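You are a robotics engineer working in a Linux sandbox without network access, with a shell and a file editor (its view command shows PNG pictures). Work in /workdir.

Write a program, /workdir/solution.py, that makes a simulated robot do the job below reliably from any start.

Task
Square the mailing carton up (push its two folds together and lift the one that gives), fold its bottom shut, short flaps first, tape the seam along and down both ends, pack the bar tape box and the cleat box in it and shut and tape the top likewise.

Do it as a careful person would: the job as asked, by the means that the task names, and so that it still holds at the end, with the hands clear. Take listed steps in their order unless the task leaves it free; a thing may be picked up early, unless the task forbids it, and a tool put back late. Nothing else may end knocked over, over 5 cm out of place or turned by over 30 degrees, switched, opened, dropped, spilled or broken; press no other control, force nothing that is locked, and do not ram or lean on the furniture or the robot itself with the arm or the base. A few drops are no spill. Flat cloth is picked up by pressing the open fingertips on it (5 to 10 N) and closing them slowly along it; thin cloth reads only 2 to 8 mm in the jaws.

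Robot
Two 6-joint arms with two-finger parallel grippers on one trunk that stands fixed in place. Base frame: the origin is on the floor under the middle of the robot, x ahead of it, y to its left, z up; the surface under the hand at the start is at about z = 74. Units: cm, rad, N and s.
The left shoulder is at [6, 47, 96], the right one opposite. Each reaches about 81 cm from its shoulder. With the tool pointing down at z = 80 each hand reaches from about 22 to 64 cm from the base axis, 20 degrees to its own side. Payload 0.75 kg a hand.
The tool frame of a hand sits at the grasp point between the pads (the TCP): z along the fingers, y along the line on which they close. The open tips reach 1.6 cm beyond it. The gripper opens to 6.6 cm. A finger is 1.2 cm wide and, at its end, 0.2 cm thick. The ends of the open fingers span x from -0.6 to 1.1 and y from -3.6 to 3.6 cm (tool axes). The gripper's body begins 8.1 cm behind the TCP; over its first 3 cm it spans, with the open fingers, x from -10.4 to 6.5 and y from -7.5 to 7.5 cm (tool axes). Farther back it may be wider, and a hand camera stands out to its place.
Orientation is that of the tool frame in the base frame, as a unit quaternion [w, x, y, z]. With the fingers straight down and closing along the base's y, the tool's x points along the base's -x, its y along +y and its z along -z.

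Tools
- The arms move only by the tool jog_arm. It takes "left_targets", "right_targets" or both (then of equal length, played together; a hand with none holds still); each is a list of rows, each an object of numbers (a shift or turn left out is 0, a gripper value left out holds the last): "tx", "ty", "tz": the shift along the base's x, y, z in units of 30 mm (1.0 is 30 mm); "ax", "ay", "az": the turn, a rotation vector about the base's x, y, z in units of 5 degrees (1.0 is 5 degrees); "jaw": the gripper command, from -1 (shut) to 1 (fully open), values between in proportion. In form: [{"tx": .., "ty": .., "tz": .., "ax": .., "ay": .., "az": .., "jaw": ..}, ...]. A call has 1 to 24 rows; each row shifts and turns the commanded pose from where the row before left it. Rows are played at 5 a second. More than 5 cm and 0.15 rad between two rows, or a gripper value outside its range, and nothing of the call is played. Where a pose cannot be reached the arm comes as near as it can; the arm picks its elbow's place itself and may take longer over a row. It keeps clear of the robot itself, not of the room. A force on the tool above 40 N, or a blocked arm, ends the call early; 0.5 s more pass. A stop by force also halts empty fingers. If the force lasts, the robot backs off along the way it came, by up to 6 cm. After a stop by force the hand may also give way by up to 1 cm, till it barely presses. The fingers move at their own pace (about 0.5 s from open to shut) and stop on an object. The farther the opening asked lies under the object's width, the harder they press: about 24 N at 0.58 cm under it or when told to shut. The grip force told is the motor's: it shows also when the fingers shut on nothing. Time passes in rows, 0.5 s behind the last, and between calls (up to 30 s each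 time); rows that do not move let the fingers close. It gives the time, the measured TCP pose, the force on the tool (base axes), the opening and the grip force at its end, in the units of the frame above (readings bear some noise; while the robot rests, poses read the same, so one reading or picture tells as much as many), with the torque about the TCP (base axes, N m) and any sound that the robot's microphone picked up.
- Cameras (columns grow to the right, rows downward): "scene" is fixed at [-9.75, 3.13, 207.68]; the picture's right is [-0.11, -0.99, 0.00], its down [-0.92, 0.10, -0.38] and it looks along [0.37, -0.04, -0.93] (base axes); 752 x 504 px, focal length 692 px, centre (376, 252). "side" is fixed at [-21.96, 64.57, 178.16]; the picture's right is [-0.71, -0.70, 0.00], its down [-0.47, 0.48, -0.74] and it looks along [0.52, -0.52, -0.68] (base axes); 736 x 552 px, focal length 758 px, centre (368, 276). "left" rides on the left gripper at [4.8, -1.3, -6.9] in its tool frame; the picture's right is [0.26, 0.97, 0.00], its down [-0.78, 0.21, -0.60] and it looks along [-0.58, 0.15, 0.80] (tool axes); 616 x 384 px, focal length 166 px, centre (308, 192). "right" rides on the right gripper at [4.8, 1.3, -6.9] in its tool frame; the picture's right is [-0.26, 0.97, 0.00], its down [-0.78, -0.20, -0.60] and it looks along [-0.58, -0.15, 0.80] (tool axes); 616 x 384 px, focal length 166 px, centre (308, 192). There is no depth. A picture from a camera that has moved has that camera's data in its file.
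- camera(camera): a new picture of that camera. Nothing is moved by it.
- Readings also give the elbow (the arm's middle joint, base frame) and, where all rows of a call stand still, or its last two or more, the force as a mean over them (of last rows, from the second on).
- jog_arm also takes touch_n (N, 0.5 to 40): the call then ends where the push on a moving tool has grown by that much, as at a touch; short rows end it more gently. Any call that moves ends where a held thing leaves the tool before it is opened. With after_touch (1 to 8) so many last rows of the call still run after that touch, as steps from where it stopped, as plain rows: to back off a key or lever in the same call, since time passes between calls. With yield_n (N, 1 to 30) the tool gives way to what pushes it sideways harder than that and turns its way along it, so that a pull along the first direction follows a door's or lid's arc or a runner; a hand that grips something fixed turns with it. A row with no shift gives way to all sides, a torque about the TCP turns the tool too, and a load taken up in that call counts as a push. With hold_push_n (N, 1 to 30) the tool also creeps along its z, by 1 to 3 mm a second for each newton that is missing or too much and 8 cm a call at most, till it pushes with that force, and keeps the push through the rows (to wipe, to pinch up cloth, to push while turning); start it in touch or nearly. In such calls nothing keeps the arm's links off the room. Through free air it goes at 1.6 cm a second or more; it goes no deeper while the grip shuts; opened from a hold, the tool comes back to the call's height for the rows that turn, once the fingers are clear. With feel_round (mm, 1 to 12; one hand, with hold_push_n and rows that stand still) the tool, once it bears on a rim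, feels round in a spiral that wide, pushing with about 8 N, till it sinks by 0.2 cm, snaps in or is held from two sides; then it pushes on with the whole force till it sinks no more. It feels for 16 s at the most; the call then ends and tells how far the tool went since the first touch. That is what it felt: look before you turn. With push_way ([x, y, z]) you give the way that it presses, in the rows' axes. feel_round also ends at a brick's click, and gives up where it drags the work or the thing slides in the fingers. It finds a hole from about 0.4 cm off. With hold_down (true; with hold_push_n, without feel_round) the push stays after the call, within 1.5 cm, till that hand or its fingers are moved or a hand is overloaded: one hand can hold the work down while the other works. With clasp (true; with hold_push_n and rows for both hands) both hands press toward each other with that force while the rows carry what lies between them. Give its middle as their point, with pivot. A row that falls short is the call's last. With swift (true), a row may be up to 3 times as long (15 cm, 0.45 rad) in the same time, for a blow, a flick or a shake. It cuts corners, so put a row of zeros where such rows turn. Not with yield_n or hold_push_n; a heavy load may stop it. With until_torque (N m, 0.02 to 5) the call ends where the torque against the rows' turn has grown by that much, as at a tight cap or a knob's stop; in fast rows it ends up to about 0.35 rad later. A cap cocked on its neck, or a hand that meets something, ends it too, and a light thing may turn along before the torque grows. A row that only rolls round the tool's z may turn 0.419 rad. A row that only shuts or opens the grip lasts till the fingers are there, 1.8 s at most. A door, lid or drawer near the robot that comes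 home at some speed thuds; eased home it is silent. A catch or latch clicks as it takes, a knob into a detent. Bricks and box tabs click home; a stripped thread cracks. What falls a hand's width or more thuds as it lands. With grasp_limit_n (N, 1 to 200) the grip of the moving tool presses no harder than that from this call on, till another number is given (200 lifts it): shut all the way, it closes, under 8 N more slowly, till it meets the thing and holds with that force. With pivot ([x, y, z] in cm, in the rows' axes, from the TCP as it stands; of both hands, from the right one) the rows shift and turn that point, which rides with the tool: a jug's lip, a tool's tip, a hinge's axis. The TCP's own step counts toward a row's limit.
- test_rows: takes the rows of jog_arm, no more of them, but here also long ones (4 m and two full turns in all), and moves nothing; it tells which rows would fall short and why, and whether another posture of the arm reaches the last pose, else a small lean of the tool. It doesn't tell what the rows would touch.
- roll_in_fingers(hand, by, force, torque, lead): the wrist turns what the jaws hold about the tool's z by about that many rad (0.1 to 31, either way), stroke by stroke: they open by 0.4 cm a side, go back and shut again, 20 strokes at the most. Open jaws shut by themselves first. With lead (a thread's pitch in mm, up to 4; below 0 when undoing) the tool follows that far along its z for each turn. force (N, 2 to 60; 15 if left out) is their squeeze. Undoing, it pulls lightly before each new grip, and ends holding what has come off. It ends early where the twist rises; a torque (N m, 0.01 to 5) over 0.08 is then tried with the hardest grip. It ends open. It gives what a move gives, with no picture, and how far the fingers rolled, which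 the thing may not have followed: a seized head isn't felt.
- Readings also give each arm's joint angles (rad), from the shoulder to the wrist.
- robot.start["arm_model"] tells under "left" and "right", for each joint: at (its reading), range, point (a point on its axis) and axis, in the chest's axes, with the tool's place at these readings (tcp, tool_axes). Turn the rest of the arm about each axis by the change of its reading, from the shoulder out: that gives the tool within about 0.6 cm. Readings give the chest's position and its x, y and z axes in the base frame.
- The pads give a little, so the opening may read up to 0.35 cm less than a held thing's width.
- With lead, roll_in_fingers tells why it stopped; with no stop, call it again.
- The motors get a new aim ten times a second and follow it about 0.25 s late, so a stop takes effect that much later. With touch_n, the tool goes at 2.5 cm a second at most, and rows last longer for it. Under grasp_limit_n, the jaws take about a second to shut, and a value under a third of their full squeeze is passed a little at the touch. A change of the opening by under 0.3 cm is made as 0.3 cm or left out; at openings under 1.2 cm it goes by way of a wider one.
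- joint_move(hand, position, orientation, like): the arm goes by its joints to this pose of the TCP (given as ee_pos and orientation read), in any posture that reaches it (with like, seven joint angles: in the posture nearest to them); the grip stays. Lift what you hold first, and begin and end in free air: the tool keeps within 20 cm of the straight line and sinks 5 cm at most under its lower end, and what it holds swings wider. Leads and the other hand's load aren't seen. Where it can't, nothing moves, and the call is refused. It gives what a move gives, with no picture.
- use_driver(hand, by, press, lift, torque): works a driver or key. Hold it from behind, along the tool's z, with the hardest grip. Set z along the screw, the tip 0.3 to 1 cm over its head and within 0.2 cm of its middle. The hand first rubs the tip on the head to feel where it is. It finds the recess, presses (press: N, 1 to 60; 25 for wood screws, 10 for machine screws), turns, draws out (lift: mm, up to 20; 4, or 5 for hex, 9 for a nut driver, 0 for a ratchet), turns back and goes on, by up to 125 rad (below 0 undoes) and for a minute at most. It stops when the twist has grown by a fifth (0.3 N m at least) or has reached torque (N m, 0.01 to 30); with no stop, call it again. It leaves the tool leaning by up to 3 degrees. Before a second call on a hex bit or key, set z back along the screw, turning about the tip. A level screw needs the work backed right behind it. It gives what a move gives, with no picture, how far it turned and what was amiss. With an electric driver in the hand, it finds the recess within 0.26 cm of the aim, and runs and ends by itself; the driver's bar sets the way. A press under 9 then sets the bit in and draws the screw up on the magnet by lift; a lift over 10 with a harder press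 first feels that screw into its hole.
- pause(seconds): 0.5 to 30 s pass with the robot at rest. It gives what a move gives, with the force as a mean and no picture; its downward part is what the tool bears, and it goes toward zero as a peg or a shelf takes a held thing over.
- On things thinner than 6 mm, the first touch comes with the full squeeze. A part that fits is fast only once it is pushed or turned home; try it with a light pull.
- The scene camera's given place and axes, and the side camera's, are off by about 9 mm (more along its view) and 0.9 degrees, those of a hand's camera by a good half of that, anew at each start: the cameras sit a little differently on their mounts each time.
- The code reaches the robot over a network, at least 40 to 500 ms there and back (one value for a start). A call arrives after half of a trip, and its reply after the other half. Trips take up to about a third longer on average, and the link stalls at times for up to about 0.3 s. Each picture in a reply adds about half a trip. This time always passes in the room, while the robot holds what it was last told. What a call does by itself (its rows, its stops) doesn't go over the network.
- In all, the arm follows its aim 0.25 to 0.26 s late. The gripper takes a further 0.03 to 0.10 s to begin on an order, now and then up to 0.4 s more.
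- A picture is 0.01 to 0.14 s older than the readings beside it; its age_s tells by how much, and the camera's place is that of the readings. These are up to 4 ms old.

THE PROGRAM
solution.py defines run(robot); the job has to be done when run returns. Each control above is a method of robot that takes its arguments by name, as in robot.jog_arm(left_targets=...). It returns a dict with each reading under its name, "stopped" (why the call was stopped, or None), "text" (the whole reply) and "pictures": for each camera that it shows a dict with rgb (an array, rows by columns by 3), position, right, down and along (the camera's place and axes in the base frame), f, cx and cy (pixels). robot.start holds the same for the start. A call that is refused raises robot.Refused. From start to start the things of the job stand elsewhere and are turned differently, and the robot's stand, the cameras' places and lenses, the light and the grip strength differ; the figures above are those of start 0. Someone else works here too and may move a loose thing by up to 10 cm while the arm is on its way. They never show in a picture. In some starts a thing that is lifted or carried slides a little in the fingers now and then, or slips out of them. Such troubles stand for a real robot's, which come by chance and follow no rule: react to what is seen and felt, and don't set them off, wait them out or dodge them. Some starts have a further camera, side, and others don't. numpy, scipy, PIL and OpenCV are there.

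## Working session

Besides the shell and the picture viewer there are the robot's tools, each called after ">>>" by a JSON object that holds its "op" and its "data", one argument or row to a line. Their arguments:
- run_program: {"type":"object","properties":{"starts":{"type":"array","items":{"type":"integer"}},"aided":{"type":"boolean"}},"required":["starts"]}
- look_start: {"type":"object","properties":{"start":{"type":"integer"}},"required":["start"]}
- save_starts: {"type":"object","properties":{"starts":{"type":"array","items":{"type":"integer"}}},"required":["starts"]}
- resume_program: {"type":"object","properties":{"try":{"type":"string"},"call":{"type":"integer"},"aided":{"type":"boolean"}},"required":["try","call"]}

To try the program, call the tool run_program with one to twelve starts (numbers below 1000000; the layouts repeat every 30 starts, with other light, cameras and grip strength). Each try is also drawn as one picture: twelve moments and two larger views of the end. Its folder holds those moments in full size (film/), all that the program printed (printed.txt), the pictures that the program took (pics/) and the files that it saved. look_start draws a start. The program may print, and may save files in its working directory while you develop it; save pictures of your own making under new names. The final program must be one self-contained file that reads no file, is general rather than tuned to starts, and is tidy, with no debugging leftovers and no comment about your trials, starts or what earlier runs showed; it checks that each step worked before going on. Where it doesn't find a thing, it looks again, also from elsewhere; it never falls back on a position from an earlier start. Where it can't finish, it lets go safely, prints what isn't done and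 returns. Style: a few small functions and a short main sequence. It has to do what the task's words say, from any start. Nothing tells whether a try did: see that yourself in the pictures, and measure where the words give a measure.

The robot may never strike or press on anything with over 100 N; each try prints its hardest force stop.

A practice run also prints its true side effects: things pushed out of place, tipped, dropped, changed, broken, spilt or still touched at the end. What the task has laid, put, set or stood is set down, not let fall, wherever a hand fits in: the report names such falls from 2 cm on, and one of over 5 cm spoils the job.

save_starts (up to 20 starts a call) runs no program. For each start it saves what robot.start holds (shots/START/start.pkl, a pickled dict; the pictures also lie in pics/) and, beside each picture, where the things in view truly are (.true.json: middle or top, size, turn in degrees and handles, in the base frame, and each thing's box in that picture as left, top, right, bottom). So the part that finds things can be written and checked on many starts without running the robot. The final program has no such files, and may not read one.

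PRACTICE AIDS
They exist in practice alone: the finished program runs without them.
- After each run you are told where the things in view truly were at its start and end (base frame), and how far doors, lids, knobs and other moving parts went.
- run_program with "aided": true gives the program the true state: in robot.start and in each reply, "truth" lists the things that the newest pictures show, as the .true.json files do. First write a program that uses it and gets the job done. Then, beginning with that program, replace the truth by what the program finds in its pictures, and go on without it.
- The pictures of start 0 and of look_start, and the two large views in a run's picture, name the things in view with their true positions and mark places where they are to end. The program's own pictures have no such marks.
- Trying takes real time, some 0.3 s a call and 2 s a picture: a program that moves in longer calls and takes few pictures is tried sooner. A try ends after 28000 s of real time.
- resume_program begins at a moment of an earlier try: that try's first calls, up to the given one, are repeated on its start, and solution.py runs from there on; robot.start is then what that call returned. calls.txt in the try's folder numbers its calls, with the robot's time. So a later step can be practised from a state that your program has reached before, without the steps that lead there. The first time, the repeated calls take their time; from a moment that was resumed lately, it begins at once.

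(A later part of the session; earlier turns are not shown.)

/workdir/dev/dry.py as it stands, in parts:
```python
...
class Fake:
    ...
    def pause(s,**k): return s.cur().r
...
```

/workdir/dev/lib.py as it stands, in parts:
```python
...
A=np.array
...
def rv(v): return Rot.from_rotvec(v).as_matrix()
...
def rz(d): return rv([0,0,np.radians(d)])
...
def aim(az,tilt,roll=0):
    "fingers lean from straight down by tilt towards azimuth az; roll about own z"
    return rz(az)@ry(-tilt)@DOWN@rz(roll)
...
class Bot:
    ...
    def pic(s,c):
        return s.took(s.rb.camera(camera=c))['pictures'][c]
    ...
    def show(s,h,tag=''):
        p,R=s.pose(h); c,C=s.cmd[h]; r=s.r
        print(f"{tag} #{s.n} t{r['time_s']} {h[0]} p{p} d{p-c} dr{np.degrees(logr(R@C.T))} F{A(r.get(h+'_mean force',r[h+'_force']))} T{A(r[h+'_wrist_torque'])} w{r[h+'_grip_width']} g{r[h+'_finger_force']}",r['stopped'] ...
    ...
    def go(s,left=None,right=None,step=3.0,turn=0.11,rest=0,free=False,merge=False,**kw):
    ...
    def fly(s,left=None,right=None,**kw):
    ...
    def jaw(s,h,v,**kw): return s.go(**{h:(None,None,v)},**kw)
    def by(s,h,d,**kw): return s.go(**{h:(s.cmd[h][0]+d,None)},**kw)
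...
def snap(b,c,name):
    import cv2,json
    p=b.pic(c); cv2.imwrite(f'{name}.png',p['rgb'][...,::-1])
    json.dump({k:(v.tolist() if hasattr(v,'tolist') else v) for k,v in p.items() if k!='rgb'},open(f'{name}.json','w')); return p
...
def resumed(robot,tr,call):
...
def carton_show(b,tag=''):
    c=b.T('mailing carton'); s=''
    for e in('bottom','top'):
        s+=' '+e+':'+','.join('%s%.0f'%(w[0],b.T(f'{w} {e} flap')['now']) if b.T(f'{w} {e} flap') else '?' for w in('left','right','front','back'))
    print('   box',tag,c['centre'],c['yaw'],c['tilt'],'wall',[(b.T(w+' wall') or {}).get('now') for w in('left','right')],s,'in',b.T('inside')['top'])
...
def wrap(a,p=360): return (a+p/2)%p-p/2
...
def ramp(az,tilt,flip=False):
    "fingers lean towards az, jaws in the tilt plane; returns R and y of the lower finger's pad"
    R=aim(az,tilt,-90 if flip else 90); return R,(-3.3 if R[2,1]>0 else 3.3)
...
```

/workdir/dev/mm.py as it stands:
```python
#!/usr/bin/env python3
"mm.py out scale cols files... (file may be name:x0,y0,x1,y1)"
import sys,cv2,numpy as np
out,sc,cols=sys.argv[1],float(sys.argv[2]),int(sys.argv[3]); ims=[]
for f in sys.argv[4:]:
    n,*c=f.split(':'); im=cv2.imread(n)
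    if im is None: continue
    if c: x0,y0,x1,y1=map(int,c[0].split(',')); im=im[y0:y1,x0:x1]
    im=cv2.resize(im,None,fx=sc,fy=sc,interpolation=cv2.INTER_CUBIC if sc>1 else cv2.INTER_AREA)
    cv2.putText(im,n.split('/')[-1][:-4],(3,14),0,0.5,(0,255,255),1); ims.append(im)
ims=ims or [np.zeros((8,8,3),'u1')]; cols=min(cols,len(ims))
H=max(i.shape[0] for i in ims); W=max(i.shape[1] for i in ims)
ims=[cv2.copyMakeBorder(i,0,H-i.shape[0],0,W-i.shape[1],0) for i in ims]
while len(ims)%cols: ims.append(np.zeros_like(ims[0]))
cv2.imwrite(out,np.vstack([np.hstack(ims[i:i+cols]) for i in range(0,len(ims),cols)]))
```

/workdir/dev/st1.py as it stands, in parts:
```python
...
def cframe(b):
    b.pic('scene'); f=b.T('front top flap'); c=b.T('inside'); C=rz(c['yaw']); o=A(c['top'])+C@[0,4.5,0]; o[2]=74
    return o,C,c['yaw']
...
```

```bash
cd /workdir; cat dev/last; d=$(ls -d runs/* | tail -1); cat $d/log.txt | cut -c1-200; python3 dev/mm.py m.png 1.5 2 $d/s0.png:300,150,620,400 $d/s1.png:300,150,620,400
```

```text
#!/bin/bash
echo /workdir/runs/$(ls /workdir/runs | tail -1)
 #66 t122.6 r p[ 44.24 -30.44  76.72] d[0.2  0.43 0.42] dr[ 0.07 -0.73  0.03] F[0.9 0.6 2.3] T[-0.04  0.01 -0.03] w6.61 g0.1  
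 #67 t124.5 r p[ 44.6  -29.04  76.12] d[ 0.5  -1.87 -0.18] dr[-0.89  0.25 -0.46] F[ -8.6 -13.7   3.7] T[ 0.12 -0.1   0.42] w6.61 g0.2  
   box 5 [44.9, -4.2, 74.2] -92.0 0 wall [5.0, 4.6]  bottom:l0,r1,f0,b-1 top:l0,r-0,f0,b0 in [40.5, -4.0, 81.3]
 #69 t126.2 r p[ 44.68 -29.    76.56] d[ 0.57 -2.05 -0.51] dr[-1.29  0.5  -0.46] F[ -1.5 -10.4  -4.9] T[ 0.15 -0.12  0.49] w6.61 g0.2  
   box 15 [45.0, -4.1, 74.2] -92.0 0 wall [6.8, 4.6]  bottom:l0,r1,f0,b-1 top:l0,r-0,f0,b0 in [40.5, -4.0, 81.3]
 #71 t128.7 r p[ 44.83 -28.11  80.14] d[ 0.72 -1.71 -0.35] dr[-1.04  0.12 -0.54] F[-0.6 -9.  -4.7] T[ 0.13 -0.01  0.4 ] w6.61 g0.0  
   box 30 [45.0, -4.2, 74.2] -92.0 0 wall [22.0, 4.6]  bottom:l0,r1,f0,b-1 top:l0,r-0,f0,b0 in [40.5, -4.0, 81.3]
 #73 t131.1 r p[ 45.   -26.52  83.25] d[ 0.86 -1.37 -0.22] dr[-0.99  0.03 -0.87] F[-1.1 -8.7 -3.2] T[ 0.1  -0.05  0.11] w6.61 g0.1  
   box 45 [45.0, -4.3, 74.2] -92.0 0 wall [35.7, 4.6]  bottom:l0,r1,f0,b-1 top:l0,r-0,f0,b0 in [40.6, -4.1, 81.3]
 #75 t133.5 r p[ 45.29 -24.01  86.08] d[ 1.11 -1.39  0.31] dr[-1.12 -0.53 -0.73] F[ -9.3 -13.1   5.8] T[0.09 0.02 0.22] w6.61 g0.0  
   box 60 [45.1, -4.4, 74.2] -91.0 0 wall [51.0, 4.6]  bottom:l0,r1,f0,b-1 top:l0,r-0,f0,b0 in [40.6, -4.2, 81.3]
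 #77 t135.9 r p[ 45.64 -20.67  88.27] d[ 1.4  -1.36  1.02] dr[-0.8  -0.93 -0.65] F[-10.3 -14.2  12.6] T[0.14 0.53 0.14] w6.61 g0.0  
   box 75 [45.2, -4.4, 74.2] -91.0 0 wall [66.9, 4.6]  bottom:l0,r1,f0,b-1 top:l0,r-0,f0,b0 in [40.7, -4.4, 81.3]
 #79 t138.3 r p[ 45.41 -16.32  88.07] d[ 1.12 -0.14  0.33] dr[-0.21 -1.08 -0.46] F[-6.5 -8.8  1.6] T[ 0.03 -0.11 -0.01] w6.61 g0.0  
   box 88 [45.1, -4.5, 74.2] -91.0 0 wall [89.6, 4.6]  bottom:l0,r1,f0,b-1 top:l0,r-0,f0,b0 in [40.6, -4.4, 81.3]
call 81
   box rel [44.8, -4.5, 74.2] -91.0 0 wall [57.0, 4.6]  bottom:l0,r1,f0,b-1 top:l0,r-0,f0,b0 in [40.6, -4.4, 81.3]
call 84
```

View /workdir/m.png

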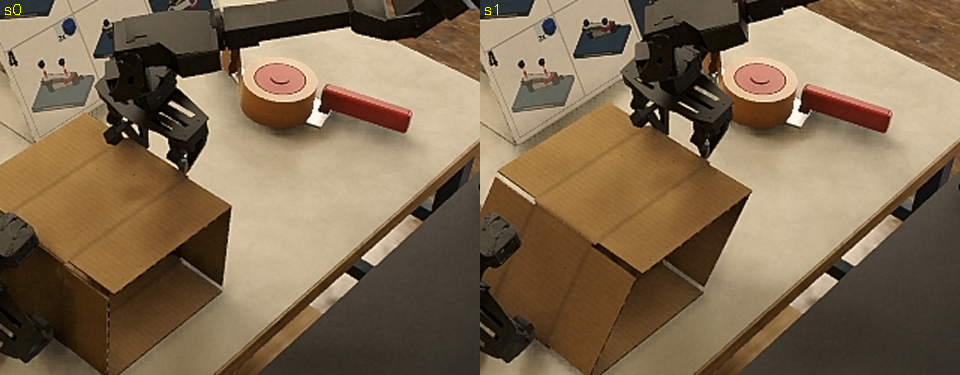

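```bash
cd /workdir
cat > solution.py <<'E'
import sys; sys.path.insert(0,'/workdir/dev')
from st1 import *
@main
def run(robot,B):
    b=resumed(robot,'029',81); B.append(b)
    o,C,yaw=cframe(b); W=lambda X,Y,z:o+C@[X,Y,z]
    b.pause(25); b.by('right',C@[12,0,0],step=1.5); b.pause(1); b.pic('scene'); carton_show(b,'rel'); b.pause(20); b.pic('scene'); carton_show(b,'rel')
    def fold(th,t,dx=0,dz=0):
        a=np.radians(th); R,y=ramp(yaw+180,t,True); d=6.6*np.sin(np.radians(t))
        return W(10.35+14*np.cos(a)+dx,0,0.35+14*np.sin(a)+dz)-R@[0,y,1.6-6.6*np.tan(np.radians(t))],R
    b.fly(right=[(b.cmd['right'][0]+[0,0,5],None),fold(60,22,2,4)]); b.go(right=fold(60,22),step=1); b.show('right')
    for th,dz in((75,-.3),(88,-1.2)):
        b.go(right=fold(th,22,0,dz),step=0.8); b.show('right'); b.pic('scene'); carton_show(b,th)
    snap(b,'side','s0'); print('call',b.n)
    b.by('left',C@[-12,0,6]); b.pic('scene'); carton_show(b)
    for th,dz in((100,-1),(115,-.5),(128,0)):
        b.go(right=fold(th,22,0,dz),step=0.8); b.show('right'); b.pic('scene'); carton_show(b,th)
    snap(b,'side','s1'); print('call',b.n)
    b.go(right=[fold(110,22,0,1),fold(90,22,2,4)],step=1.5); b.pause(2); snap(b,'side','s2'); carton_show(b,'rel'); print('call',b.n)
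E
python3 dev/dry.py
```

```text
call 96
call 104
call 106
dry done
```

>>> {"op": "resume_program", "data": {
  "try": "029_start0",
  "call": 81,
  "aided": true
}}

```text
start 0: the program ran to its end; ended at 228 s after 28 calls; force stops 0; side effects: none; picture: runs/030_start0/film.png
truly, at the start (base frame, cm): mailing carton middle [41.3, -16.9, 74.2], turned -82.0 degrees; bar tape box middle [52.0, 17.0, 76.5], turned -90.0 degrees; mailing carton inside top [36.9, -17.6, 81.3], turned -82.0 degrees; cleat box middle [36.8, 11.1, 75.5], turned -38.0 degrees; mailing carton back wall middle [43.4, -30.7, 75.1], turned to 178.0 degrees (shut 90.0, open 0.0); mailing carton back top flap middle [52.0, -29.5, 75.1], turned to 0.0 degrees (shut 90.0, open 0.0); mailing carton back bottom flap middle [34.9, -32.0, 75.1], turned to 0.0 degrees (shut 90.0, open 0.0); red tape gun middle [47.2, -49.8, 76.9], turned 15.0 degrees; mailing carton front top flap middle [49.9, -15.6, 74.2], turned to 0.0 degrees (shut 90.0, open 0.0); mailing carton left wall middle [40.9, -13.9, 74.8], turned to 2.0 degrees (shut 90.0, open 0.0); mailing carton left top flap middle [49.1, -12.7, 74.8], turned to 0.0 degrees (shut 90.0, open 0.0); mailing carton front bottom flap middle [32.8, -18.2, 74.2], turned to 0.0 degrees (shut 90.0, open 0.0); mailing carton left bottom flap middle [32.8, -15.1, 74.8], turned to 0.0 degrees (shut 90.0, open 0.0); derailleur leaflet middle [78.9, -38.0, 87.3], turned -90.0 degrees
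truly, at the end (base frame, cm): mailing carton middle [44.7, -1.2, 74.2], turned -89.0 degrees; bar tape box middle [47.1, 36.2, 76.5], turned 1.0 degrees; mailing carton inside top [40.3, -1.2, 81.3], turned -89.0 degrees; cleat box middle [33.3, 36.2, 75.5], turned -1.0 degrees; mailing carton back wall middle [45.0, -12.8, 82.4], turned to 146.2 degrees (shut 90.0, open 0.0); mailing carton back top flap middle [53.6, -12.6, 82.4], turned to 0.0 degrees (shut 90.0, open 0.0); mailing carton back bottom flap middle [36.3, -12.9, 82.4], turned to -1.1 degrees (shut 90.0, open 0.0); mailing carton left wall middle [44.7, 3.1, 78.4], turned to 33.8 degrees (shut 90.0, open 0.0); mailing carton right bottom flap middle [36.8, -17.2, 78.1], turned to 1.0 degrees (shut 90.0, open 0.0); mailing carton left top flap middle [52.9, 3.3, 78.4], turned to 0.0 degrees (shut 90.0, open 0.0); mailing carton left bottom flap middle [36.4, 3.0, 78.4], turned to 0.4 degrees (shut 90.0, open 0.0); carton leaflet middle [68.0, 18.4, 87.3], turned -89.0 degrees; mailing carton front top flap middle [53.4, -1.0, 74.2], turned to 0.2 degrees (shut 90.0, open 0.0); mailing carton front bottom flap middle [36.1, -1.3, 74.2], turned to 0.0 degrees (shut 90.0, open 0.0); red tape gun middle [47.2, -49.8, 76.9], turned 15.0 degrees; derailleur leaflet middle [78.9, -38.0, 87.3], turned -90.0 degrees
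truly, parts that move: mailing carton back wall turns from 90 (shut) to 0 (open) degrees: 178 at the start, 88.6 to 178 on the way, 146.2 at the end; mailing carton back top flap turns from 90 (shut) to 0 (open) degrees: 0 at the start, 0 to 0 on the way, 0 at the end; mailing carton back bottom flap turns from 90 (shut) to 0 (open) degrees: 0 at the start, -1.2 to 0 on the way, -1.1 at the end; mailing carton front top flap turns from 90 (shut) to 0 (open) degrees: 0 at the start, 0 to 0.2 on the way, 0.2 at the end; mailing carton left wall turns from 90 (shut) to 0 (open) degrees: 2 at the start, 2 to 91.4 on the way, 33.8 at the end; mailing carton left top flap turns from 90 (shut) to 0 (open) degrees: 0 at the start, 0 to 0 on the way, 0 at the end; mailing carton front bottom flap turns from 90 (shut) to 0 (open) degrees: 0 at the start, -0.1 to 0 on the way, 0 at the end; mailing carton left bottom flap turns from 90 (shut) to 0 (open) degrees: 0 at the start, 0 to 0.6 on the way, 0.4 at the end
```

```bash
cd /workdir; d=$(dev/last); cat $d/log.txt | cut -c1-200; python3 dev/mm.py m.png 1.1 3 $d/s0.png:240,130,580,400 $d/s1.png:240,130,580,400 $d/s2.png:240,130,580,400
```

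```text
   box rel [44.9, -4.5, 74.2] -91.0 0 wall [45.8, 45.8]  bottom:l0,r1,f0,b-1 top:l0,r-0,f0,b0 in [40.4, -4.4, 81.3]
   box rel [44.9, -4.5, 74.2] -91.0 0 wall [45.8, 45.8]  bottom:l0,r1,f0,b-1 top:l0,r-0,f0,b0 in [40.4, -4.4, 81.3]
 #92 t206.6 r p[ 44.81 -18.46  86.79] d[-0.05 -0.09  0.07] dr[0.01 0.13 0.33] F[ 0.5 -0.9  3.3] T[-0.01  0.05  0.08] w6.61 g0.1  
 #93 t208.5 r p[ 44.75 -15.17  87.69] d[-0.17 -0.18 -0.13] dr[-0.44  0.14  0.32] F[-8.5 -5.5  0.6] T[ 0.07 -0.07 -0.01] w6.61 g0.1  
   box 75 [44.9, -4.4, 74.2] -91.0 0 wall [42.1, 42.1]  bottom:l0,r1,f0,b-1 top:l0,r-0,f0,b0 in [40.4, -4.3, 81.3]
 #95 t210.7 r p[ 44.82 -11.95  87.25] d[-0.15 -0.09 -0.14] dr[-0.43  0.23  0.46] F[-7.9 -5.8  0.2] T[ 0.02 -0.08 -0.01] w6.61 g0.0  
   box 88 [44.9, -4.4, 74.2] -91.0 0 wall [42.1, 42.1]  bottom:l0,r1,f0,b-1 top:l0,r-0,f0,b0 in [40.4, -4.3, 81.3]
call 97
   box  [44.9, -4.4, 74.2] -91.0 0 wall [42.1, 42.1]  bottom:l0,r1,f0,b-1 top:l0,r-0,f0,b0 in [40.4, -4.3, 81.3]
 #100 t216.0 r p[44.95 -9.06 87.09] d[-0.07 -0.12 -0.29] dr[-0.57  0.23  0.46] F[-9.1 -6.4  0.2] T[ 0.08 -0.02  0.  ] w6.61 g0.1  
   box 100 [44.9, -4.4, 74.2] -91.0 0 wall [42.1, 42.1]  bottom:l0,r1,f0,b-1 top:l0,r-0,f0,b0 in [40.4, -4.3, 81.3]
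 #102 t218.4 r p[45.15 -5.69 86.44] d[ 0.07 -0.24 -0.35] dr[-0.57  0.16  0.21] F[-8.3 -8.4  1.3] T[ 0.11 -0.06 -0.03] w6.61 g0.1  
   box 115 [44.8, -3.6, 74.2] -90.0 0 wall [40.7, 40.7]  bottom:l0,r1,f0,b-1 top:l0,r-0,f0,b0 in [40.4, -3.5, 81.3]
 #104 t220.6 r p[45.25 -2.98 85.33] d[ 0.12 -0.23 -0.3 ] dr[-0.57  0.16  0.21] F[-9.4 -9.2  1. ] T[ 0.08 -0.06 -0.01] w6.61 g0.0  
   box 128 [44.8, -1.2, 74.2] -89.0 0 wall [35.1, 35.1]  bottom:l0,r1,f0,b-1 top:l0,r-0,f0,b0 in [40.3, -1.2, 81.3]
call 106
   box rel [44.7, -1.2, 74.2] -89.0 0 wall [33.8, 33.8]  bottom:l0,r1,f0,b-1 top:l0,r-0,f0,b0 in [40.3, -1.2, 81.3]
call 109
```

View /workdir/m.png

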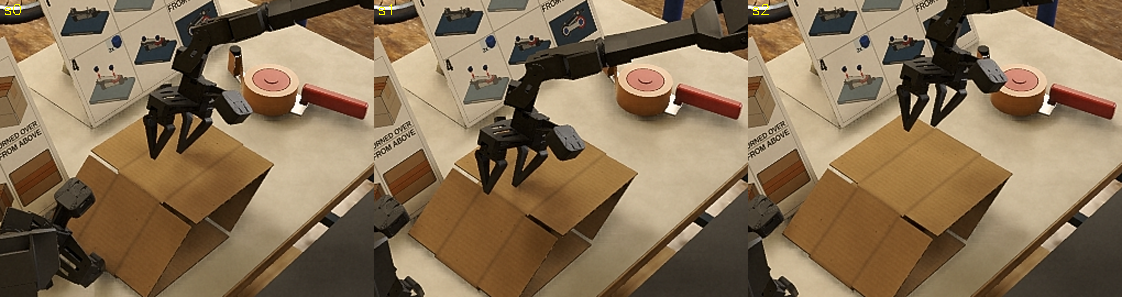

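```bash
cd /workdir; cat > solution.py <<'E'
import sys; sys.path.insert(0,'/workdir/dev')
from st1 import *
@main
def run(robot,B):
    b=resumed(robot,'030',87); B.append(b)
    o,C,yaw=cframe(b); W=lambda X,Y,z:o+C@[X,Y,z]; carton_show(b)
    def fold(th,t,dx=0,dz=0):
        a=np.radians(th); R,y=ramp(yaw+180,t,True)
        return W(10.35+14*np.cos(a)+dx,0,0.35+14*np.sin(a)+dz)-R@[0,y,1.6-6.6*np.tan(np.radians(t))],R
    b.fly(right=[(b.cmd['right'][0]+[0,0,2],None),fold(46,22,2,4)]); b.go(right=fold(46,22,1),step=1); b.show('right')
    for th,dz in((60,-.3),(75,-.3),(88,-1.2)):
        b.go(right=fold(th,22,0,dz),step=0.8); b.show('right'); b.pic('scene'); carton_show(b,th)
    snap(b,'side','s0'); print('call',b.n)
    b.by('left',C@[-16,0,6]); b.pic('scene'); carton_show(b)
    for th,dz in((100,-1),(115,-.5),(130,0)):
        b.go(right=fold(th,22,0,dz),step=0.8); b.show('right'); b.pic('scene'); carton_show(b,th)
    snap(b,'side','s1'); print('call',b.n)
    b.go(right=[fold(110,22,0,1),fold(90,22,0,2),fold(70,22,2,5)],step=1.2); b.pause(2); snap(b,'side','s2'); carton_show(b,'rel'); print('call',b.n)
E
python3 dev/dry.py
```

```text
call 98
call 106
call 108
dry done
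```

>>> {"op": "resume_program", "data": {
  "try": "030_start0",
  "call": 87,
  "aided": true
}}

```text
start 0: the program ran to its end; ended at 233 s after 24 calls; force stops 0; side effects: none; picture: runs/031_start0/film.png
truly, at the start (base frame, cm): mailing carton middle [41.3, -16.9, 74.2], turned -82.0 degrees; bar tape box middle [52.0, 17.0, 76.5], turned -90.0 degrees; mailing carton inside top [36.9, -17.6, 81.3], turned -82.0 degrees; cleat box middle [36.8, 11.1, 75.5], turned -38.0 degrees; mailing carton back wall middle [43.4, -30.7, 75.1], turned to 178.0 degrees (shut 90.0, open 0.0); mailing carton back top flap middle [52.0, -29.5, 75.1], turned to 0.0 degrees (shut 90.0, open 0.0); mailing carton back bottom flap middle [34.9, -32.0, 75.1], turned to 0.0 degrees (shut 90.0, open 0.0); red tape gun middle [47.2, -49.8, 76.9], turned 15.0 degrees; mailing carton front top flap middle [49.9, -15.6, 74.2], turned to 0.0 degrees (shut 90.0, open 0.0); mailing carton left wall middle [40.9, -13.9, 74.8], turned to 2.0 degrees (shut 90.0, open 0.0); mailing carton left top flap middle [49.1, -12.7, 74.8], turned to 0.0 degrees (shut 90.0, open 0.0); mailing carton front bottom flap middle [32.8, -18.2, 74.2], turned to 0.0 degrees (shut 90.0, open 0.0); mailing carton left bottom flap middle [32.8, -15.1, 74.8], turned to 0.0 degrees (shut 90.0, open 0.0); derailleur leaflet middle [78.9, -38.0, 87.3], turned -90.0 degrees
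truly, at the end (base frame, cm): mailing carton middle [44.9, -1.9, 74.2], turned -90.0 degrees; bar tape box middle [47.1, 36.2, 76.5], turned 1.0 degrees; cleat box middle [33.3, 36.2, 75.5], turned -1.0 degrees; mailing carton right wall middle [45.0, -13.1, 81.3], turned to 81.2 degrees (shut 90.0, open 0.0); mailing carton back wall middle [44.9, -4.0, 88.4], turned to 98.8 degrees (shut 90.0, open 0.0); mailing carton right top flap middle [53.2, -13.1, 81.2], turned to -0.0 degrees (shut 90.0, open 0.0); mailing carton right bottom flap middle [36.7, -13.1, 81.3], turned to 0.9 degrees (shut 90.0, open 0.0); mailing carton left wall middle [44.9, 7.2, 81.3], turned to 81.2 degrees (shut 90.0, open 0.0); mailing carton back bottom flap middle [36.3, -4.0, 88.5], turned to -1.1 degrees (shut 90.0, open 0.0); mailing carton back top flap middle [53.6, -4.0, 88.4], turned to 0.0 degrees (shut 90.0, open 0.0); mailing carton left top flap middle [53.1, 7.3, 81.3], turned to 0.0 degrees (shut 90.0, open 0.0); mailing carton left bottom flap middle [36.6, 7.2, 81.3], turned to 0.4 degrees (shut 90.0, open 0.0); carton leaflet middle [68.0, 18.4, 87.3], turned -89.0 degrees; mailing carton front top flap middle [53.5, -1.9, 74.2], turned to 0.9 degrees (shut 90.0, open 0.0); mailing carton front bottom flap middle [36.3, -1.9, 74.2], turned to 0.0 degrees (shut 90.0, open 0.0); red tape gun middle [47.2, -49.8, 76.9], turned 15.0 degrees
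truly, parts that move: mailing carton back wall turns from 90 (shut) to 0 (open) degrees: 178 at the start, 48 to 178 on the way, 98.8 at the end; mailing carton back top flap turns from 90 (shut) to 0 (open) degrees: 0 at the start, 0 to 0 on the way, 0 at the end; mailing carton back bottom flap turns from 90 (shut) to 0 (open) degrees: 0 at the start, -1.2 to 0 on the way, -1.1 at the end; mailing carton front top flap turns from 90 (shut) to 0 (open) degrees: 0 at the start, 0 to 0.9 on the way, 0.9 at the end; mailing carton left wall turns from 90 (shut) to 0 (open) degrees: 2 at the start, 2 to 132 on the way, 81.2 at the end; mailing carton left top flap turns from 90 (shut) to 0 (open) degrees: 0 at the start, 0 to 0 on the way, 0 at the end; mailing carton front bottom flap turns from 90 (shut) to 0 (open) degrees: 0 at the start, 0 to 0 on the way, 0 at the end; mailing carton left bottom flap turns from 90 (shut) to 0 (open) degrees: 0 at the start, 0 to 0.4 on the way, 0.4 at the end
```

```bash
cd /workdir; d=$(dev/last); cat $d/log.txt | cut -c1-130; python3 dev/mm.py m.png 1.1 3 $d/s0.png:240,130,580,400 $d/s1.png:240,130,580,400 $d/s2.png:240,130,580,400
```

```text
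   box  [44.9, -4.5, 74.2] -91.0 0 wall [45.8, 45.8]  bottom:l0,r1,f0,b-1 top:l0,r-0,f0,b0 in [40.4, -4.4, 81.3]
 #92 t206.8 r p[ 44.47 -22.03  84.89] d[-0.12  0.06  0.22] dr[0.01 0.04 0.19] F[ 2.2 -0.8  3. ] T[-0.06  0.09  0.02] w6.61 g0.1  
 #93 t208.9 r p[ 44.61 -18.62  86.43] d[-0.05 -0.25  0.01] dr[-0.44 -0.02  0.53] F[-8.3 -5.8  0.9] T[ 0.08 -0.07  0.05] w6.61 g0.1
   box 60 [44.9, -4.5, 74.2] -91.0 0 wall [57.7, 57.7]  bottom:l0,r1,f0,b-1 top:l0,r-0,f0,b0 in [40.4, -4.4, 81.4]
 #95 t211.3 r p[ 45.29 -15.73  88.02] d[ 0.57 -0.74  0.2 ] dr[-0.44 -0.25 -0.1 ] F[-8.3 -8.5  3.1] T[ 0.38 -0.16  0.14] w6.61 g0.1
   box 75 [45.1, -4.6, 74.3] -90.0 0 wall [72.8, 72.8]  bottom:l0,r1,f0,b-1 top:l0,r-0,f0,b0 in [40.4, -4.4, 81.4]
 #97 t213.5 r p[ 45.51 -12.01  88.45] d[ 0.74 -0.15  1.06] dr[ 0.59 -1.09 -0.03] F[-5.3 -7.3  8.4] T[ 0.06 -0.04  0.01] w6.61 g0.3
   box 88 [45.3, -4.7, 74.2] -89.0 0 wall [92.7, 92.7]  bottom:l0,r1,f0,b-1 top:l0,r-0,f1,b0 in [40.4, -4.4, 81.4]
call 99
   box  [45.3, -4.7, 74.2] -89.0 0 wall [93.0, 93.0]  bottom:l0,r1,f0,b-1 top:l0,r-0,f1,b0 in [40.4, -4.4, 81.4]
 #102 t219.0 r p[45.46 -9.12 87.94] d[ 0.64 -0.18  0.56] dr[ 0.14 -0.9   0.24] F[-6.8 -6.7  5. ] T[ 0.08 -0.09  0.02] w6.61 g0.1  
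   box 100 [45.3, -4.6, 74.2] -89.0 0 wall [106.8, 106.8]  bottom:l0,r1,f0,b-1 top:l0,r-0,f1,b0 in [40.4, -4.4, 81.4]
 #104 t221.4 r p[45.14 -5.61 86.76] d[ 0.26 -0.16 -0.03] dr[-0.33 -0.23  0.37] F[-8.2 -8.   2.1] T[ 0.03 -0.06  0.  ] w6.61 g0.0  
   box 115 [45.1, -3.5, 74.2] -90.0 0 wall [119.6, 119.6]  bottom:l0,r1,f0,b-1 top:l0,r-0,f1,b0 in [40.4, -4.4, 81.4]
 #106 t223.8 r p[45.28 -2.63 85.15] d[ 0.34 -0.26 -0.17] dr[-0.57 -0.13  0.51] F[-9.6 -9.2  2.1] T[ 0.07 -0.03 -0.01] w6.61 g0.0  
   box 130 [45.2, -2.3, 74.2] -89.0 0 wall [132.0, 132.0]  bottom:l0,r1,f0,b-1 top:l0,r-0,f1,b0 in [40.8, -2.4, 81.3]
call 108
   box rel [44.9, -1.9, 74.2] -90.0 0 wall [81.2, 81.2]  bottom:l0,r1,f0,b-1 top:l0,r-0,f1,b0 in [40.4, -1.9, 81.3]
call 111
```

View /workdir/m.png

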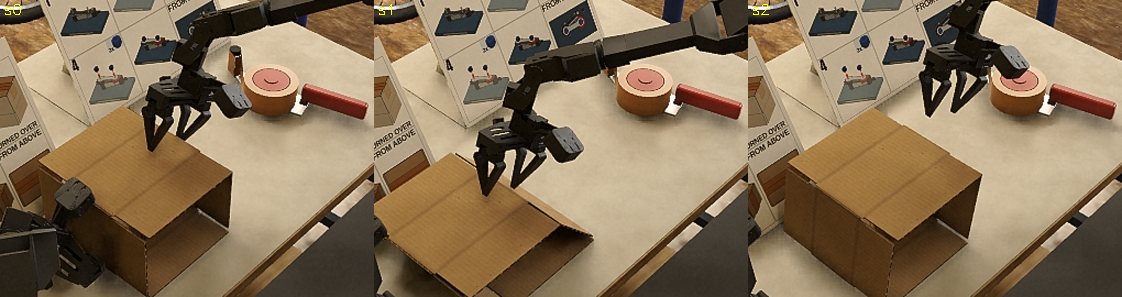

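```bash
cd /workdir
ls runs/00[0-8]*/*.png runs/00[0-8]*/pics | head -80
```

```text
runs/003_start0/film.png
runs/004_start0/film.png
runs/005_start0/a_r.png
runs/005_start0/b_r.png
runs/005_start0/b_s.png
runs/005_start0/c_r.png
runs/005_start0/c_s.png
runs/005_start0/d_s.png
runs/005_start0/e_c.png
runs/005_start0/e_s.png
runs/005_start0/f_c.png
runs/005_start0/f_s.png
runs/005_start0/film.png
runs/006_start0/a_r.png
runs/006_start0/a_s.png
runs/006_start0/b_r.png
runs/006_start0/b_s.png
runs/006_start0/c_r.png
runs/006_start0/c_s.png
runs/006_start0/film.png
runs/007_start0/d_s.png
runs/007_start0/e_c.png
runs/007_start0/e_r.png
runs/007_start0/e_s.png
runs/007_start0/f_c.png
runs/007_start0/f_r.png
runs/007_start0/f_s.png
runs/007_start0/film.png
runs/008_start0/d_s.png
runs/008_start0/e_c.png
runs/008_start0/e_r.png
runs/008_start0/e_s.png
runs/008_start0/f_c.png
runs/008_start0/f_r.png
runs/008_start0/f_s.png
runs/008_start0/film.png

runs/003_start0/pics:
000_left.json
000_left.png
000_right.json
000_right.png
000_scene.json
000_scene.png
000_side.json
000_side.png
014_right.json
014_right.png

runs/004_start0/pics:
000_left.json
000_left.png
000_right.json
000_right.png
000_scene.json
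000_scene.png
000_side.json
000_side.png
002_right.json
002_right.png
005_right.json
005_right.png
007_right.json
007_right.png
010_right.json
010_right.png
012_scene.json
012_scene.png
013_side.json
013_side.png

runs/005_start0/pics:
000_left.json
000_left.png
000_right.json
000_right.png
000_scene.json
000_scene.png
000_side.json
000_side.png
```

```bash
cd /workdir; python3 dev/mm.py m.png 2 2 runs/004_start0/pics/002_right.png:150,60,470,300 runs/004_start0/pics/005_right.png:150,60,470,300 runs/004_start0/pics/007_right.png:150,60,470,300 runs/004_start0/pics/010_right.png:150,60,470,300; python3 dev/mm.py m2.png 2.2 2 runs/006_start0/c_s.png:350,60,640,300 runs/008_start0/d_s.png:330,80,620,320 runs/008_start0/e_s.png:330,80,620,320 runs/008_start0/f_s.png:330,80,620,320
```

```text
(no output)
```

View /workdir/m.png

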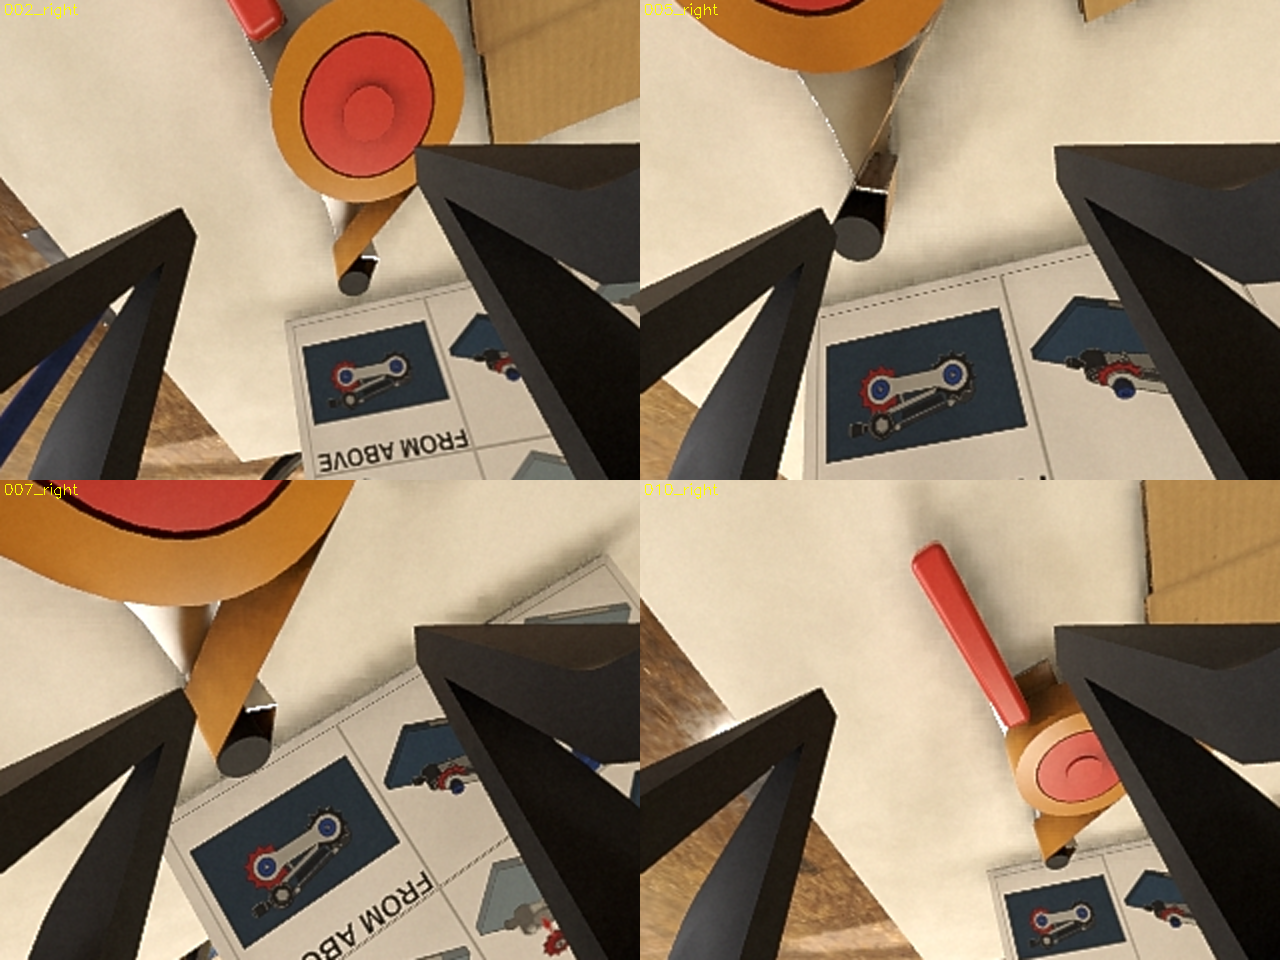

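View /workdir/m2.png

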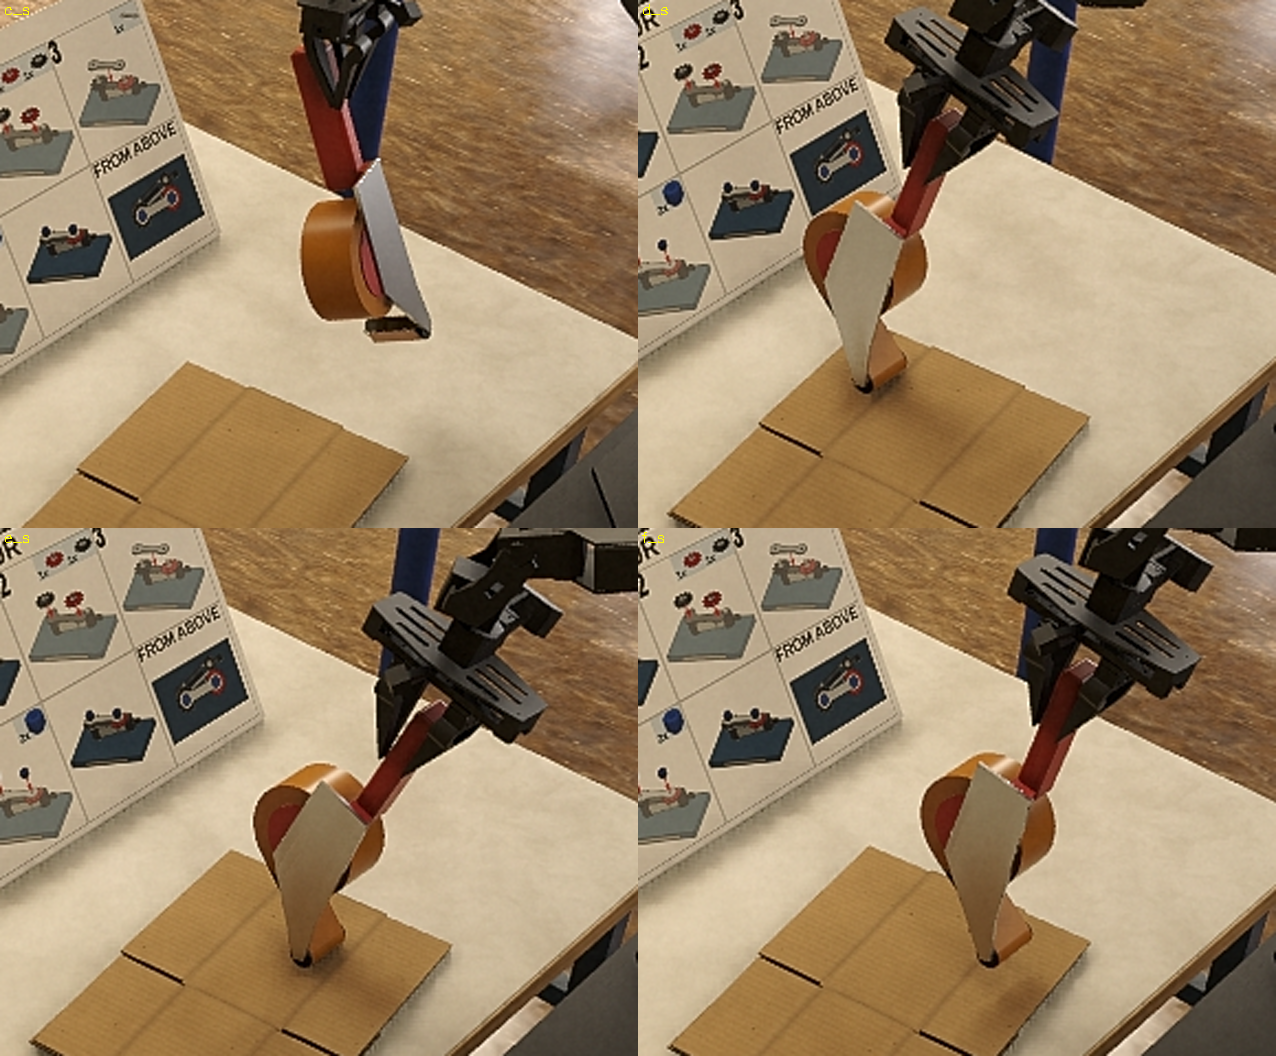

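```bash
cd /workdir
cat > solution.py <<'E'
import sys; sys.path.insert(0,'/workdir/dev')
from st1 import *
@main
def run(robot,B):
    b=resumed(robot,'031',108); B.append(b)
    o,C,yaw=cframe(b); W=lambda X,Y,z:o+C@[X,Y,z]; carton_show(b)
    b.by('right',[0,2,-2],step=0.8); b.pic('scene'); carton_show(b)
    b.go(right=[(b.cmd['right'][0]+d,None) for d in([0,-2,4],[0,-8,8],[0,-16,10])],step=1.2); b.pause(1)
    b.fly(left=([35,28,100],aim(-60,30)))
    o,C,yaw=cframe(b); carton_show(b); print('call',b.n)
    # pinch back bottom flap
    R=aim(yaw+90+20,90,90); p=W(3,-11.2,14.5)
    b.fly(right=[([28,-20,100],aim(yaw+120,60,90)),(p-R[:,2]*6,R)]); b.go(right=(p,R),step=1.5); b.show('right'); snap(b,'side','s0')
    b.jaw('right',-1,rest=3,grasp_limit_n=200); b.show('right'); print('call',b.n)
    E=W(0,12.05,0); path=[]
    for a in range(10,91,10):
        T=rv(-C[:,0]*np.radians(a)); u=max(0,a-40)/50; Z=rz(-90*u-(yaw+90)*u)
        c=E+T@(W(0,0,7.2)-E); c2=c*1; c2[:2]=o[:2]+(A([42,-8])-o[:2])*a/90; c2[2]+=2*u
        path.append((c2+Z@T@(p-W(0,0,7.2)),Z@T@R))
    b.go(right=path[:4],step=2); snap(b,'side','s1'); carton_show(b)
    b.go(right=path[4:],step=2); b.show('right'); snap(b,'side','s2'); carton_show(b)
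    b.by('right',[0,0,-2],step=0.7); b.show('right'); b.jaw('right',0,rest=2); b.by('right',-b.cmd['right'][1][:,2]*6); snap(b,'side','s3'); b.pic('scene'); carton_show(b); print('call',b.n)
E
python3 dev/dry.py
```

```text
call 115
call 119
UNREACH right [ 40.    -7.91 100.05] [ 1.02  0.15  1.86 -1.02  0.52 -3.05] 1.39215905879305
STOPPED 
dry done
```

```bash
cd /workdir; sed -i 's/R=aim(yaw+90+20,90,90)/R=aim(yaw+90+20,90,-90)/; s/aim(yaw+120,60,90)/aim(yaw+120,60,-90)/' solution.py; python3 dev/dry.py -v | awk 'NR%5==0' | tail -32
```

```text
Traceback (most recent call last):
  File "/workdir/dev/dry.py", line 6, in <module>
    class Fake:
  File "/workdir/dev/dry.py", line 7, in Fake
    start=pickle.load(open('/workdir/shots/%s/start.pkl'%(sys.argv[1] if sys.argv[1:] else 0),'rb'))
                      ~~~~^^^^^^^^^^^^^^^^^^^^^^^^^^^^^^^^^^^^^^^^^^^^^^^^^^^^^^^^^^^^^^^^^^^^^^^^^
FileNotFoundError: [Errno 2] No such file or directory: '/workdir/shots/-v/start.pkl'
```

```bash
cd /workdir; python3 dev/dry.py 0 -v | awk 'NR%6==0 || !/^[lr] /' | tail -24
```

```text
call 115
r [28.81 -7.46 88.49] [ 1.44  0.67  2.15 -2.05  1.47  1.29]
call 119
r [ 38.92 -15.63  96.85] [ 0.88  0.22  1.64 -0.3   1.1   0.99]
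call 125
dry done
```

>>> {"op": "resume_program", "data": {
  "try": "031_start0",
  "call": 108,
  "aided": true
}}

```text
start 0: the program ran to its end; ended at 263 s after 21 calls; force stops 0; side effects: none; picture: runs/032_start0/film.png
truly, at the start (base frame, cm): mailing carton middle [41.3, -16.9, 74.2], turned -82.0 degrees; bar tape box middle [52.0, 17.0, 76.5], turned -90.0 degrees; mailing carton inside top [36.9, -17.6, 81.3], turned -82.0 degrees; cleat box middle [36.8, 11.1, 75.5], turned -38.0 degrees; mailing carton back wall middle [43.4, -30.7, 75.1], turned to 178.0 degrees (shut 90.0, open 0.0); mailing carton back top flap middle [52.0, -29.5, 75.1], turned to 0.0 degrees (shut 90.0, open 0.0); mailing carton back bottom flap middle [34.9, -32.0, 75.1], turned to 0.0 degrees (shut 90.0, open 0.0); red tape gun middle [47.2, -49.8, 76.9], turned 15.0 degrees; mailing carton front top flap middle [49.9, -15.6, 74.2], turned to 0.0 degrees (shut 90.0, open 0.0); mailing carton left wall middle [40.9, -13.9, 74.8], turned to 2.0 degrees (shut 90.0, open 0.0); mailing carton left top flap middle [49.1, -12.7, 74.8], turned to 0.0 degrees (shut 90.0, open 0.0); mailing carton front bottom flap middle [32.8, -18.2, 74.2], turned to 0.0 degrees (shut 90.0, open 0.0); mailing carton left bottom flap middle [32.8, -15.1, 74.8], turned to 0.0 degrees (shut 90.0, open 0.0); derailleur leaflet middle [78.9, -38.0, 87.3], turned -90.0 degrees
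truly, at the end (base frame, cm): mailing carton middle [45.5, -1.8, 86.1], turned 179.0 degrees; bar tape box middle [47.1, 36.2, 76.5], turned 1.0 degrees; mailing carton inside top [45.5, -9.0, 90.6], turned 179.0 degrees; cleat box middle [33.3, 36.2, 75.5], turned -1.0 degrees; mailing carton back bottom flap middle [43.9, -16.2, 94.8], turned to -1.4 degrees (shut 90.0, open 0.0); mailing carton right bottom flap middle [34.6, -8.8, 94.4], turned to 0.9 degrees (shut 90.0, open 0.0); mailing carton right wall middle [34.5, -8.8, 86.1], turned to 83.9 degrees (shut 90.0, open 0.0); mailing carton back wall middle [43.9, -16.1, 86.1], turned to 96.1 degrees (shut 90.0, open 0.0); mailing carton front bottom flap middle [45.5, -1.8, 94.8], turned to 0.0 degrees (shut 90.0, open 0.0); mailing carton left bottom flap middle [54.9, -9.1, 94.4], turned to 0.4 degrees (shut 90.0, open 0.0); mailing carton left wall middle [54.9, -9.1, 86.1], turned to 83.9 degrees (shut 90.0, open 0.0); mailing carton right top flap middle [34.5, -8.8, 77.9], turned to -0.0 degrees (shut 90.0, open 0.0); mailing carton back top flap middle [43.9, -16.1, 77.5], turned to 0.2 degrees (shut 90.0, open 0.0); mailing carton front top flap middle [45.5, -1.9, 77.5], turned to 1.4 degrees (shut 90.0, open 0.0); mailing carton left top flap middle [54.9, -9.1, 77.9], turned to 0.0 degrees (shut 90.0, open 0.0); carton leaflet middle [68.0, 18.4, 87.3], turned -89.0 degrees
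truly, parts that move: mailing carton back wall turns from 90 (shut) to 0 (open) degrees: 178 at the start, 45 to 178 on the way, 96.1 at the end; mailing carton back top flap turns from 90 (shut) to 0 (open) degrees: 0 at the start, 0 to 0.2 on the way, 0.2 at the end; mailing carton back bottom flap turns from 90 (shut) to 0 (open) degrees: 0 at the start, -3.3 to 0.7 on the way, -1.4 at the end; mailing carton front top flap turns from 90 (shut) to 0 (open) degrees: 0 at the start, 0 to 1.7 on the way, 1.4 at the end; mailing carton left wall turns from 90 (shut) to 0 (open) degrees: 2 at the start, 2 to 135 on the way, 83.9 at the end; mailing carton left top flap turns from 90 (shut) to 0 (open) degrees: 0 at the start, 0 to 0 on the way, 0 at the end; mailing carton front bottom flap turns from 90 (shut) to 0 (open) degrees: 0 at the start, 0 to 0 on the way, 0 at the end; mailing carton left bottom flap turns from 90 (shut) to 0 (open) degrees: 0 at the start, 0 to 0.4 on the way, 0.4 at the end
```

```bash
cd /workdir; d=$(dev/last); cat $d/log.txt | cut -c1-170; python3 dev/mm.py m.png 0.9 4 $d/s0.png:240,100,580,420 $d/s1.png:240,100,580,420 $d/s2.png:240,100,580,420 $d/s3.png:240,100,580,420
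```

```text
   box  [45.2, -2.3, 74.2] -89.0 0 wall [132.0, 132.0]  bottom:l0,r1,f0,b-1 top:l0,r-0,f1,b0 in [40.8, -2.4, 81.3]
   box  [45.9, -0.6, 74.2] -88.0 0 wall [135.0, 135.0]  bottom:l0,r1,f0,b-1 top:l0,r-0,f1,b0 in [41.5, -0.7, 81.3]
   box  [45.1, -0.7, 74.2] -92.0 0 wall [88.4, 88.4]  bottom:l0,r1,f0,b-1 top:l0,r-0,f1,b0 in [40.6, -0.5, 81.3]
call 115
 #118 t245.8 r p[33.89 -3.61 88.37] d[ 0.09 -0.35 -0.13] dr[ 0.45  0.07 -0.28] F[-2.3 -6.1  3.9] T[ 0.03 -0.06 -0.15] w6.61 g0.0  
 #120 t248.5 r p[33.92 -3.49 88.43] d[ 0.12 -0.23 -0.07] dr[ 0.47 -0.04 -0.17] F[-2.39 -5.93  4.05] T[ 0.07 -0.06 -0.07] w0.26 g24.0  
call 120
   box  [39.6, -1.8, 81.8] -92.0 38 wall [85.5, 85.5]  bottom:l0,r1,f0,b-3 top:l0,r-0,f2,b0 in [40.4, -2.2, 90.2]
 #123 t256.8 r p[ 38.9  -15.21  98.89] d[-0.1   0.09 -0.36] dr[ 0.75 -1.09 -1.61] F[ 4.8  8.  -0.5] T[-0.22  0.06  0.07] w0.26 g23.6  
   box  [45.1, -1.5, 88.8] 178.0 89 wall [84.8, 84.8]  bottom:l0,r1,f0,b-2 top:l0,r-0,f1,b0 in [44.7, -8.6, 93.3]
 #125 t258.8 r p[ 38.9  -15.41  97.06] d[-0.1  -0.11 -0.19] dr[ 0.88 -1.45 -1.71] F[-0.1  0.3  2.5] T[-0.15  0.14 -0.07] w0.26 g24.3  
   box  [45.5, -1.8, 86.1] 179.0 90 wall [83.9, 83.9]  bottom:l0,r1,f0,b-1 top:l0,r-0,f1,b0 in [45.5, -9.0, 90.6]
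call 129
```

View /workdir/m.png

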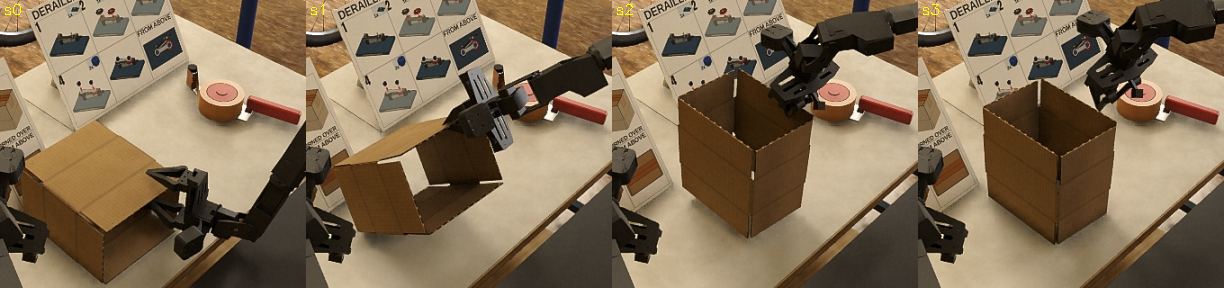

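```bash
cd /workdir
cat >> dev/st1.py <<'E'
def sframe(b):
    "standing carton: centre on table, x along seam (away from robot)"
    b.pic('scene'); f=b.T('mailing carton'); k=b.T('back wall'); o=(A(f['centre'])+k['centre'])/2; o[2]=74; yaw=wrap(f['yaw'],180)
    return o,rz(yaw),yaw
E
cat > solution.py <<'E'
import sys; sys.path.insert(0,'/workdir/dev')
from st1 import *
@main
def run(robot,B):
    b=resumed(robot,'032',129); B.append(b)
    o,C,yaw=sframe(b); W=lambda X,Y,z:o+C@[X,Y,z]; print(o,yaw)
    for s in(-1,1):
        R=aim(yaw+90,15,90); P=lambda d,z:(W(s*(10-d),0,17+z)-R[:,2]*1.6,R,-1)
        b.fly(right=[P(0,11),P(-2.5,10)]); b.go(right=P(-2.5,5.5)); b.show('right')
        b.go(right=[P(3,4.5),P(4,0.3)],step=1); b.show('right'); b.pic('scene'); carton_show(b)
        for d,z in((4,0.3),(3.5,-1.5),(3,-2.6)):
            b.go(right=P(d,z),step=1); b.show('right'); snap(b,'side','s%d'%(s+1)); carton_show(b,'in')
            b.go(right=P(2.5,5.5),step=1.5); b.pic('scene'); carton_show(b,'rel')
        print('call',b.n)
    b.go(right=P(2.5,11)); snap(b,'side','s1')
E
python3 dev/dry.py
```

```text
[44.7  -8.95 74.  ] -1.0
call 143
NO POSTURE right [ 54.69  -9.54 103.55]
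STOPPED 
dry done
```

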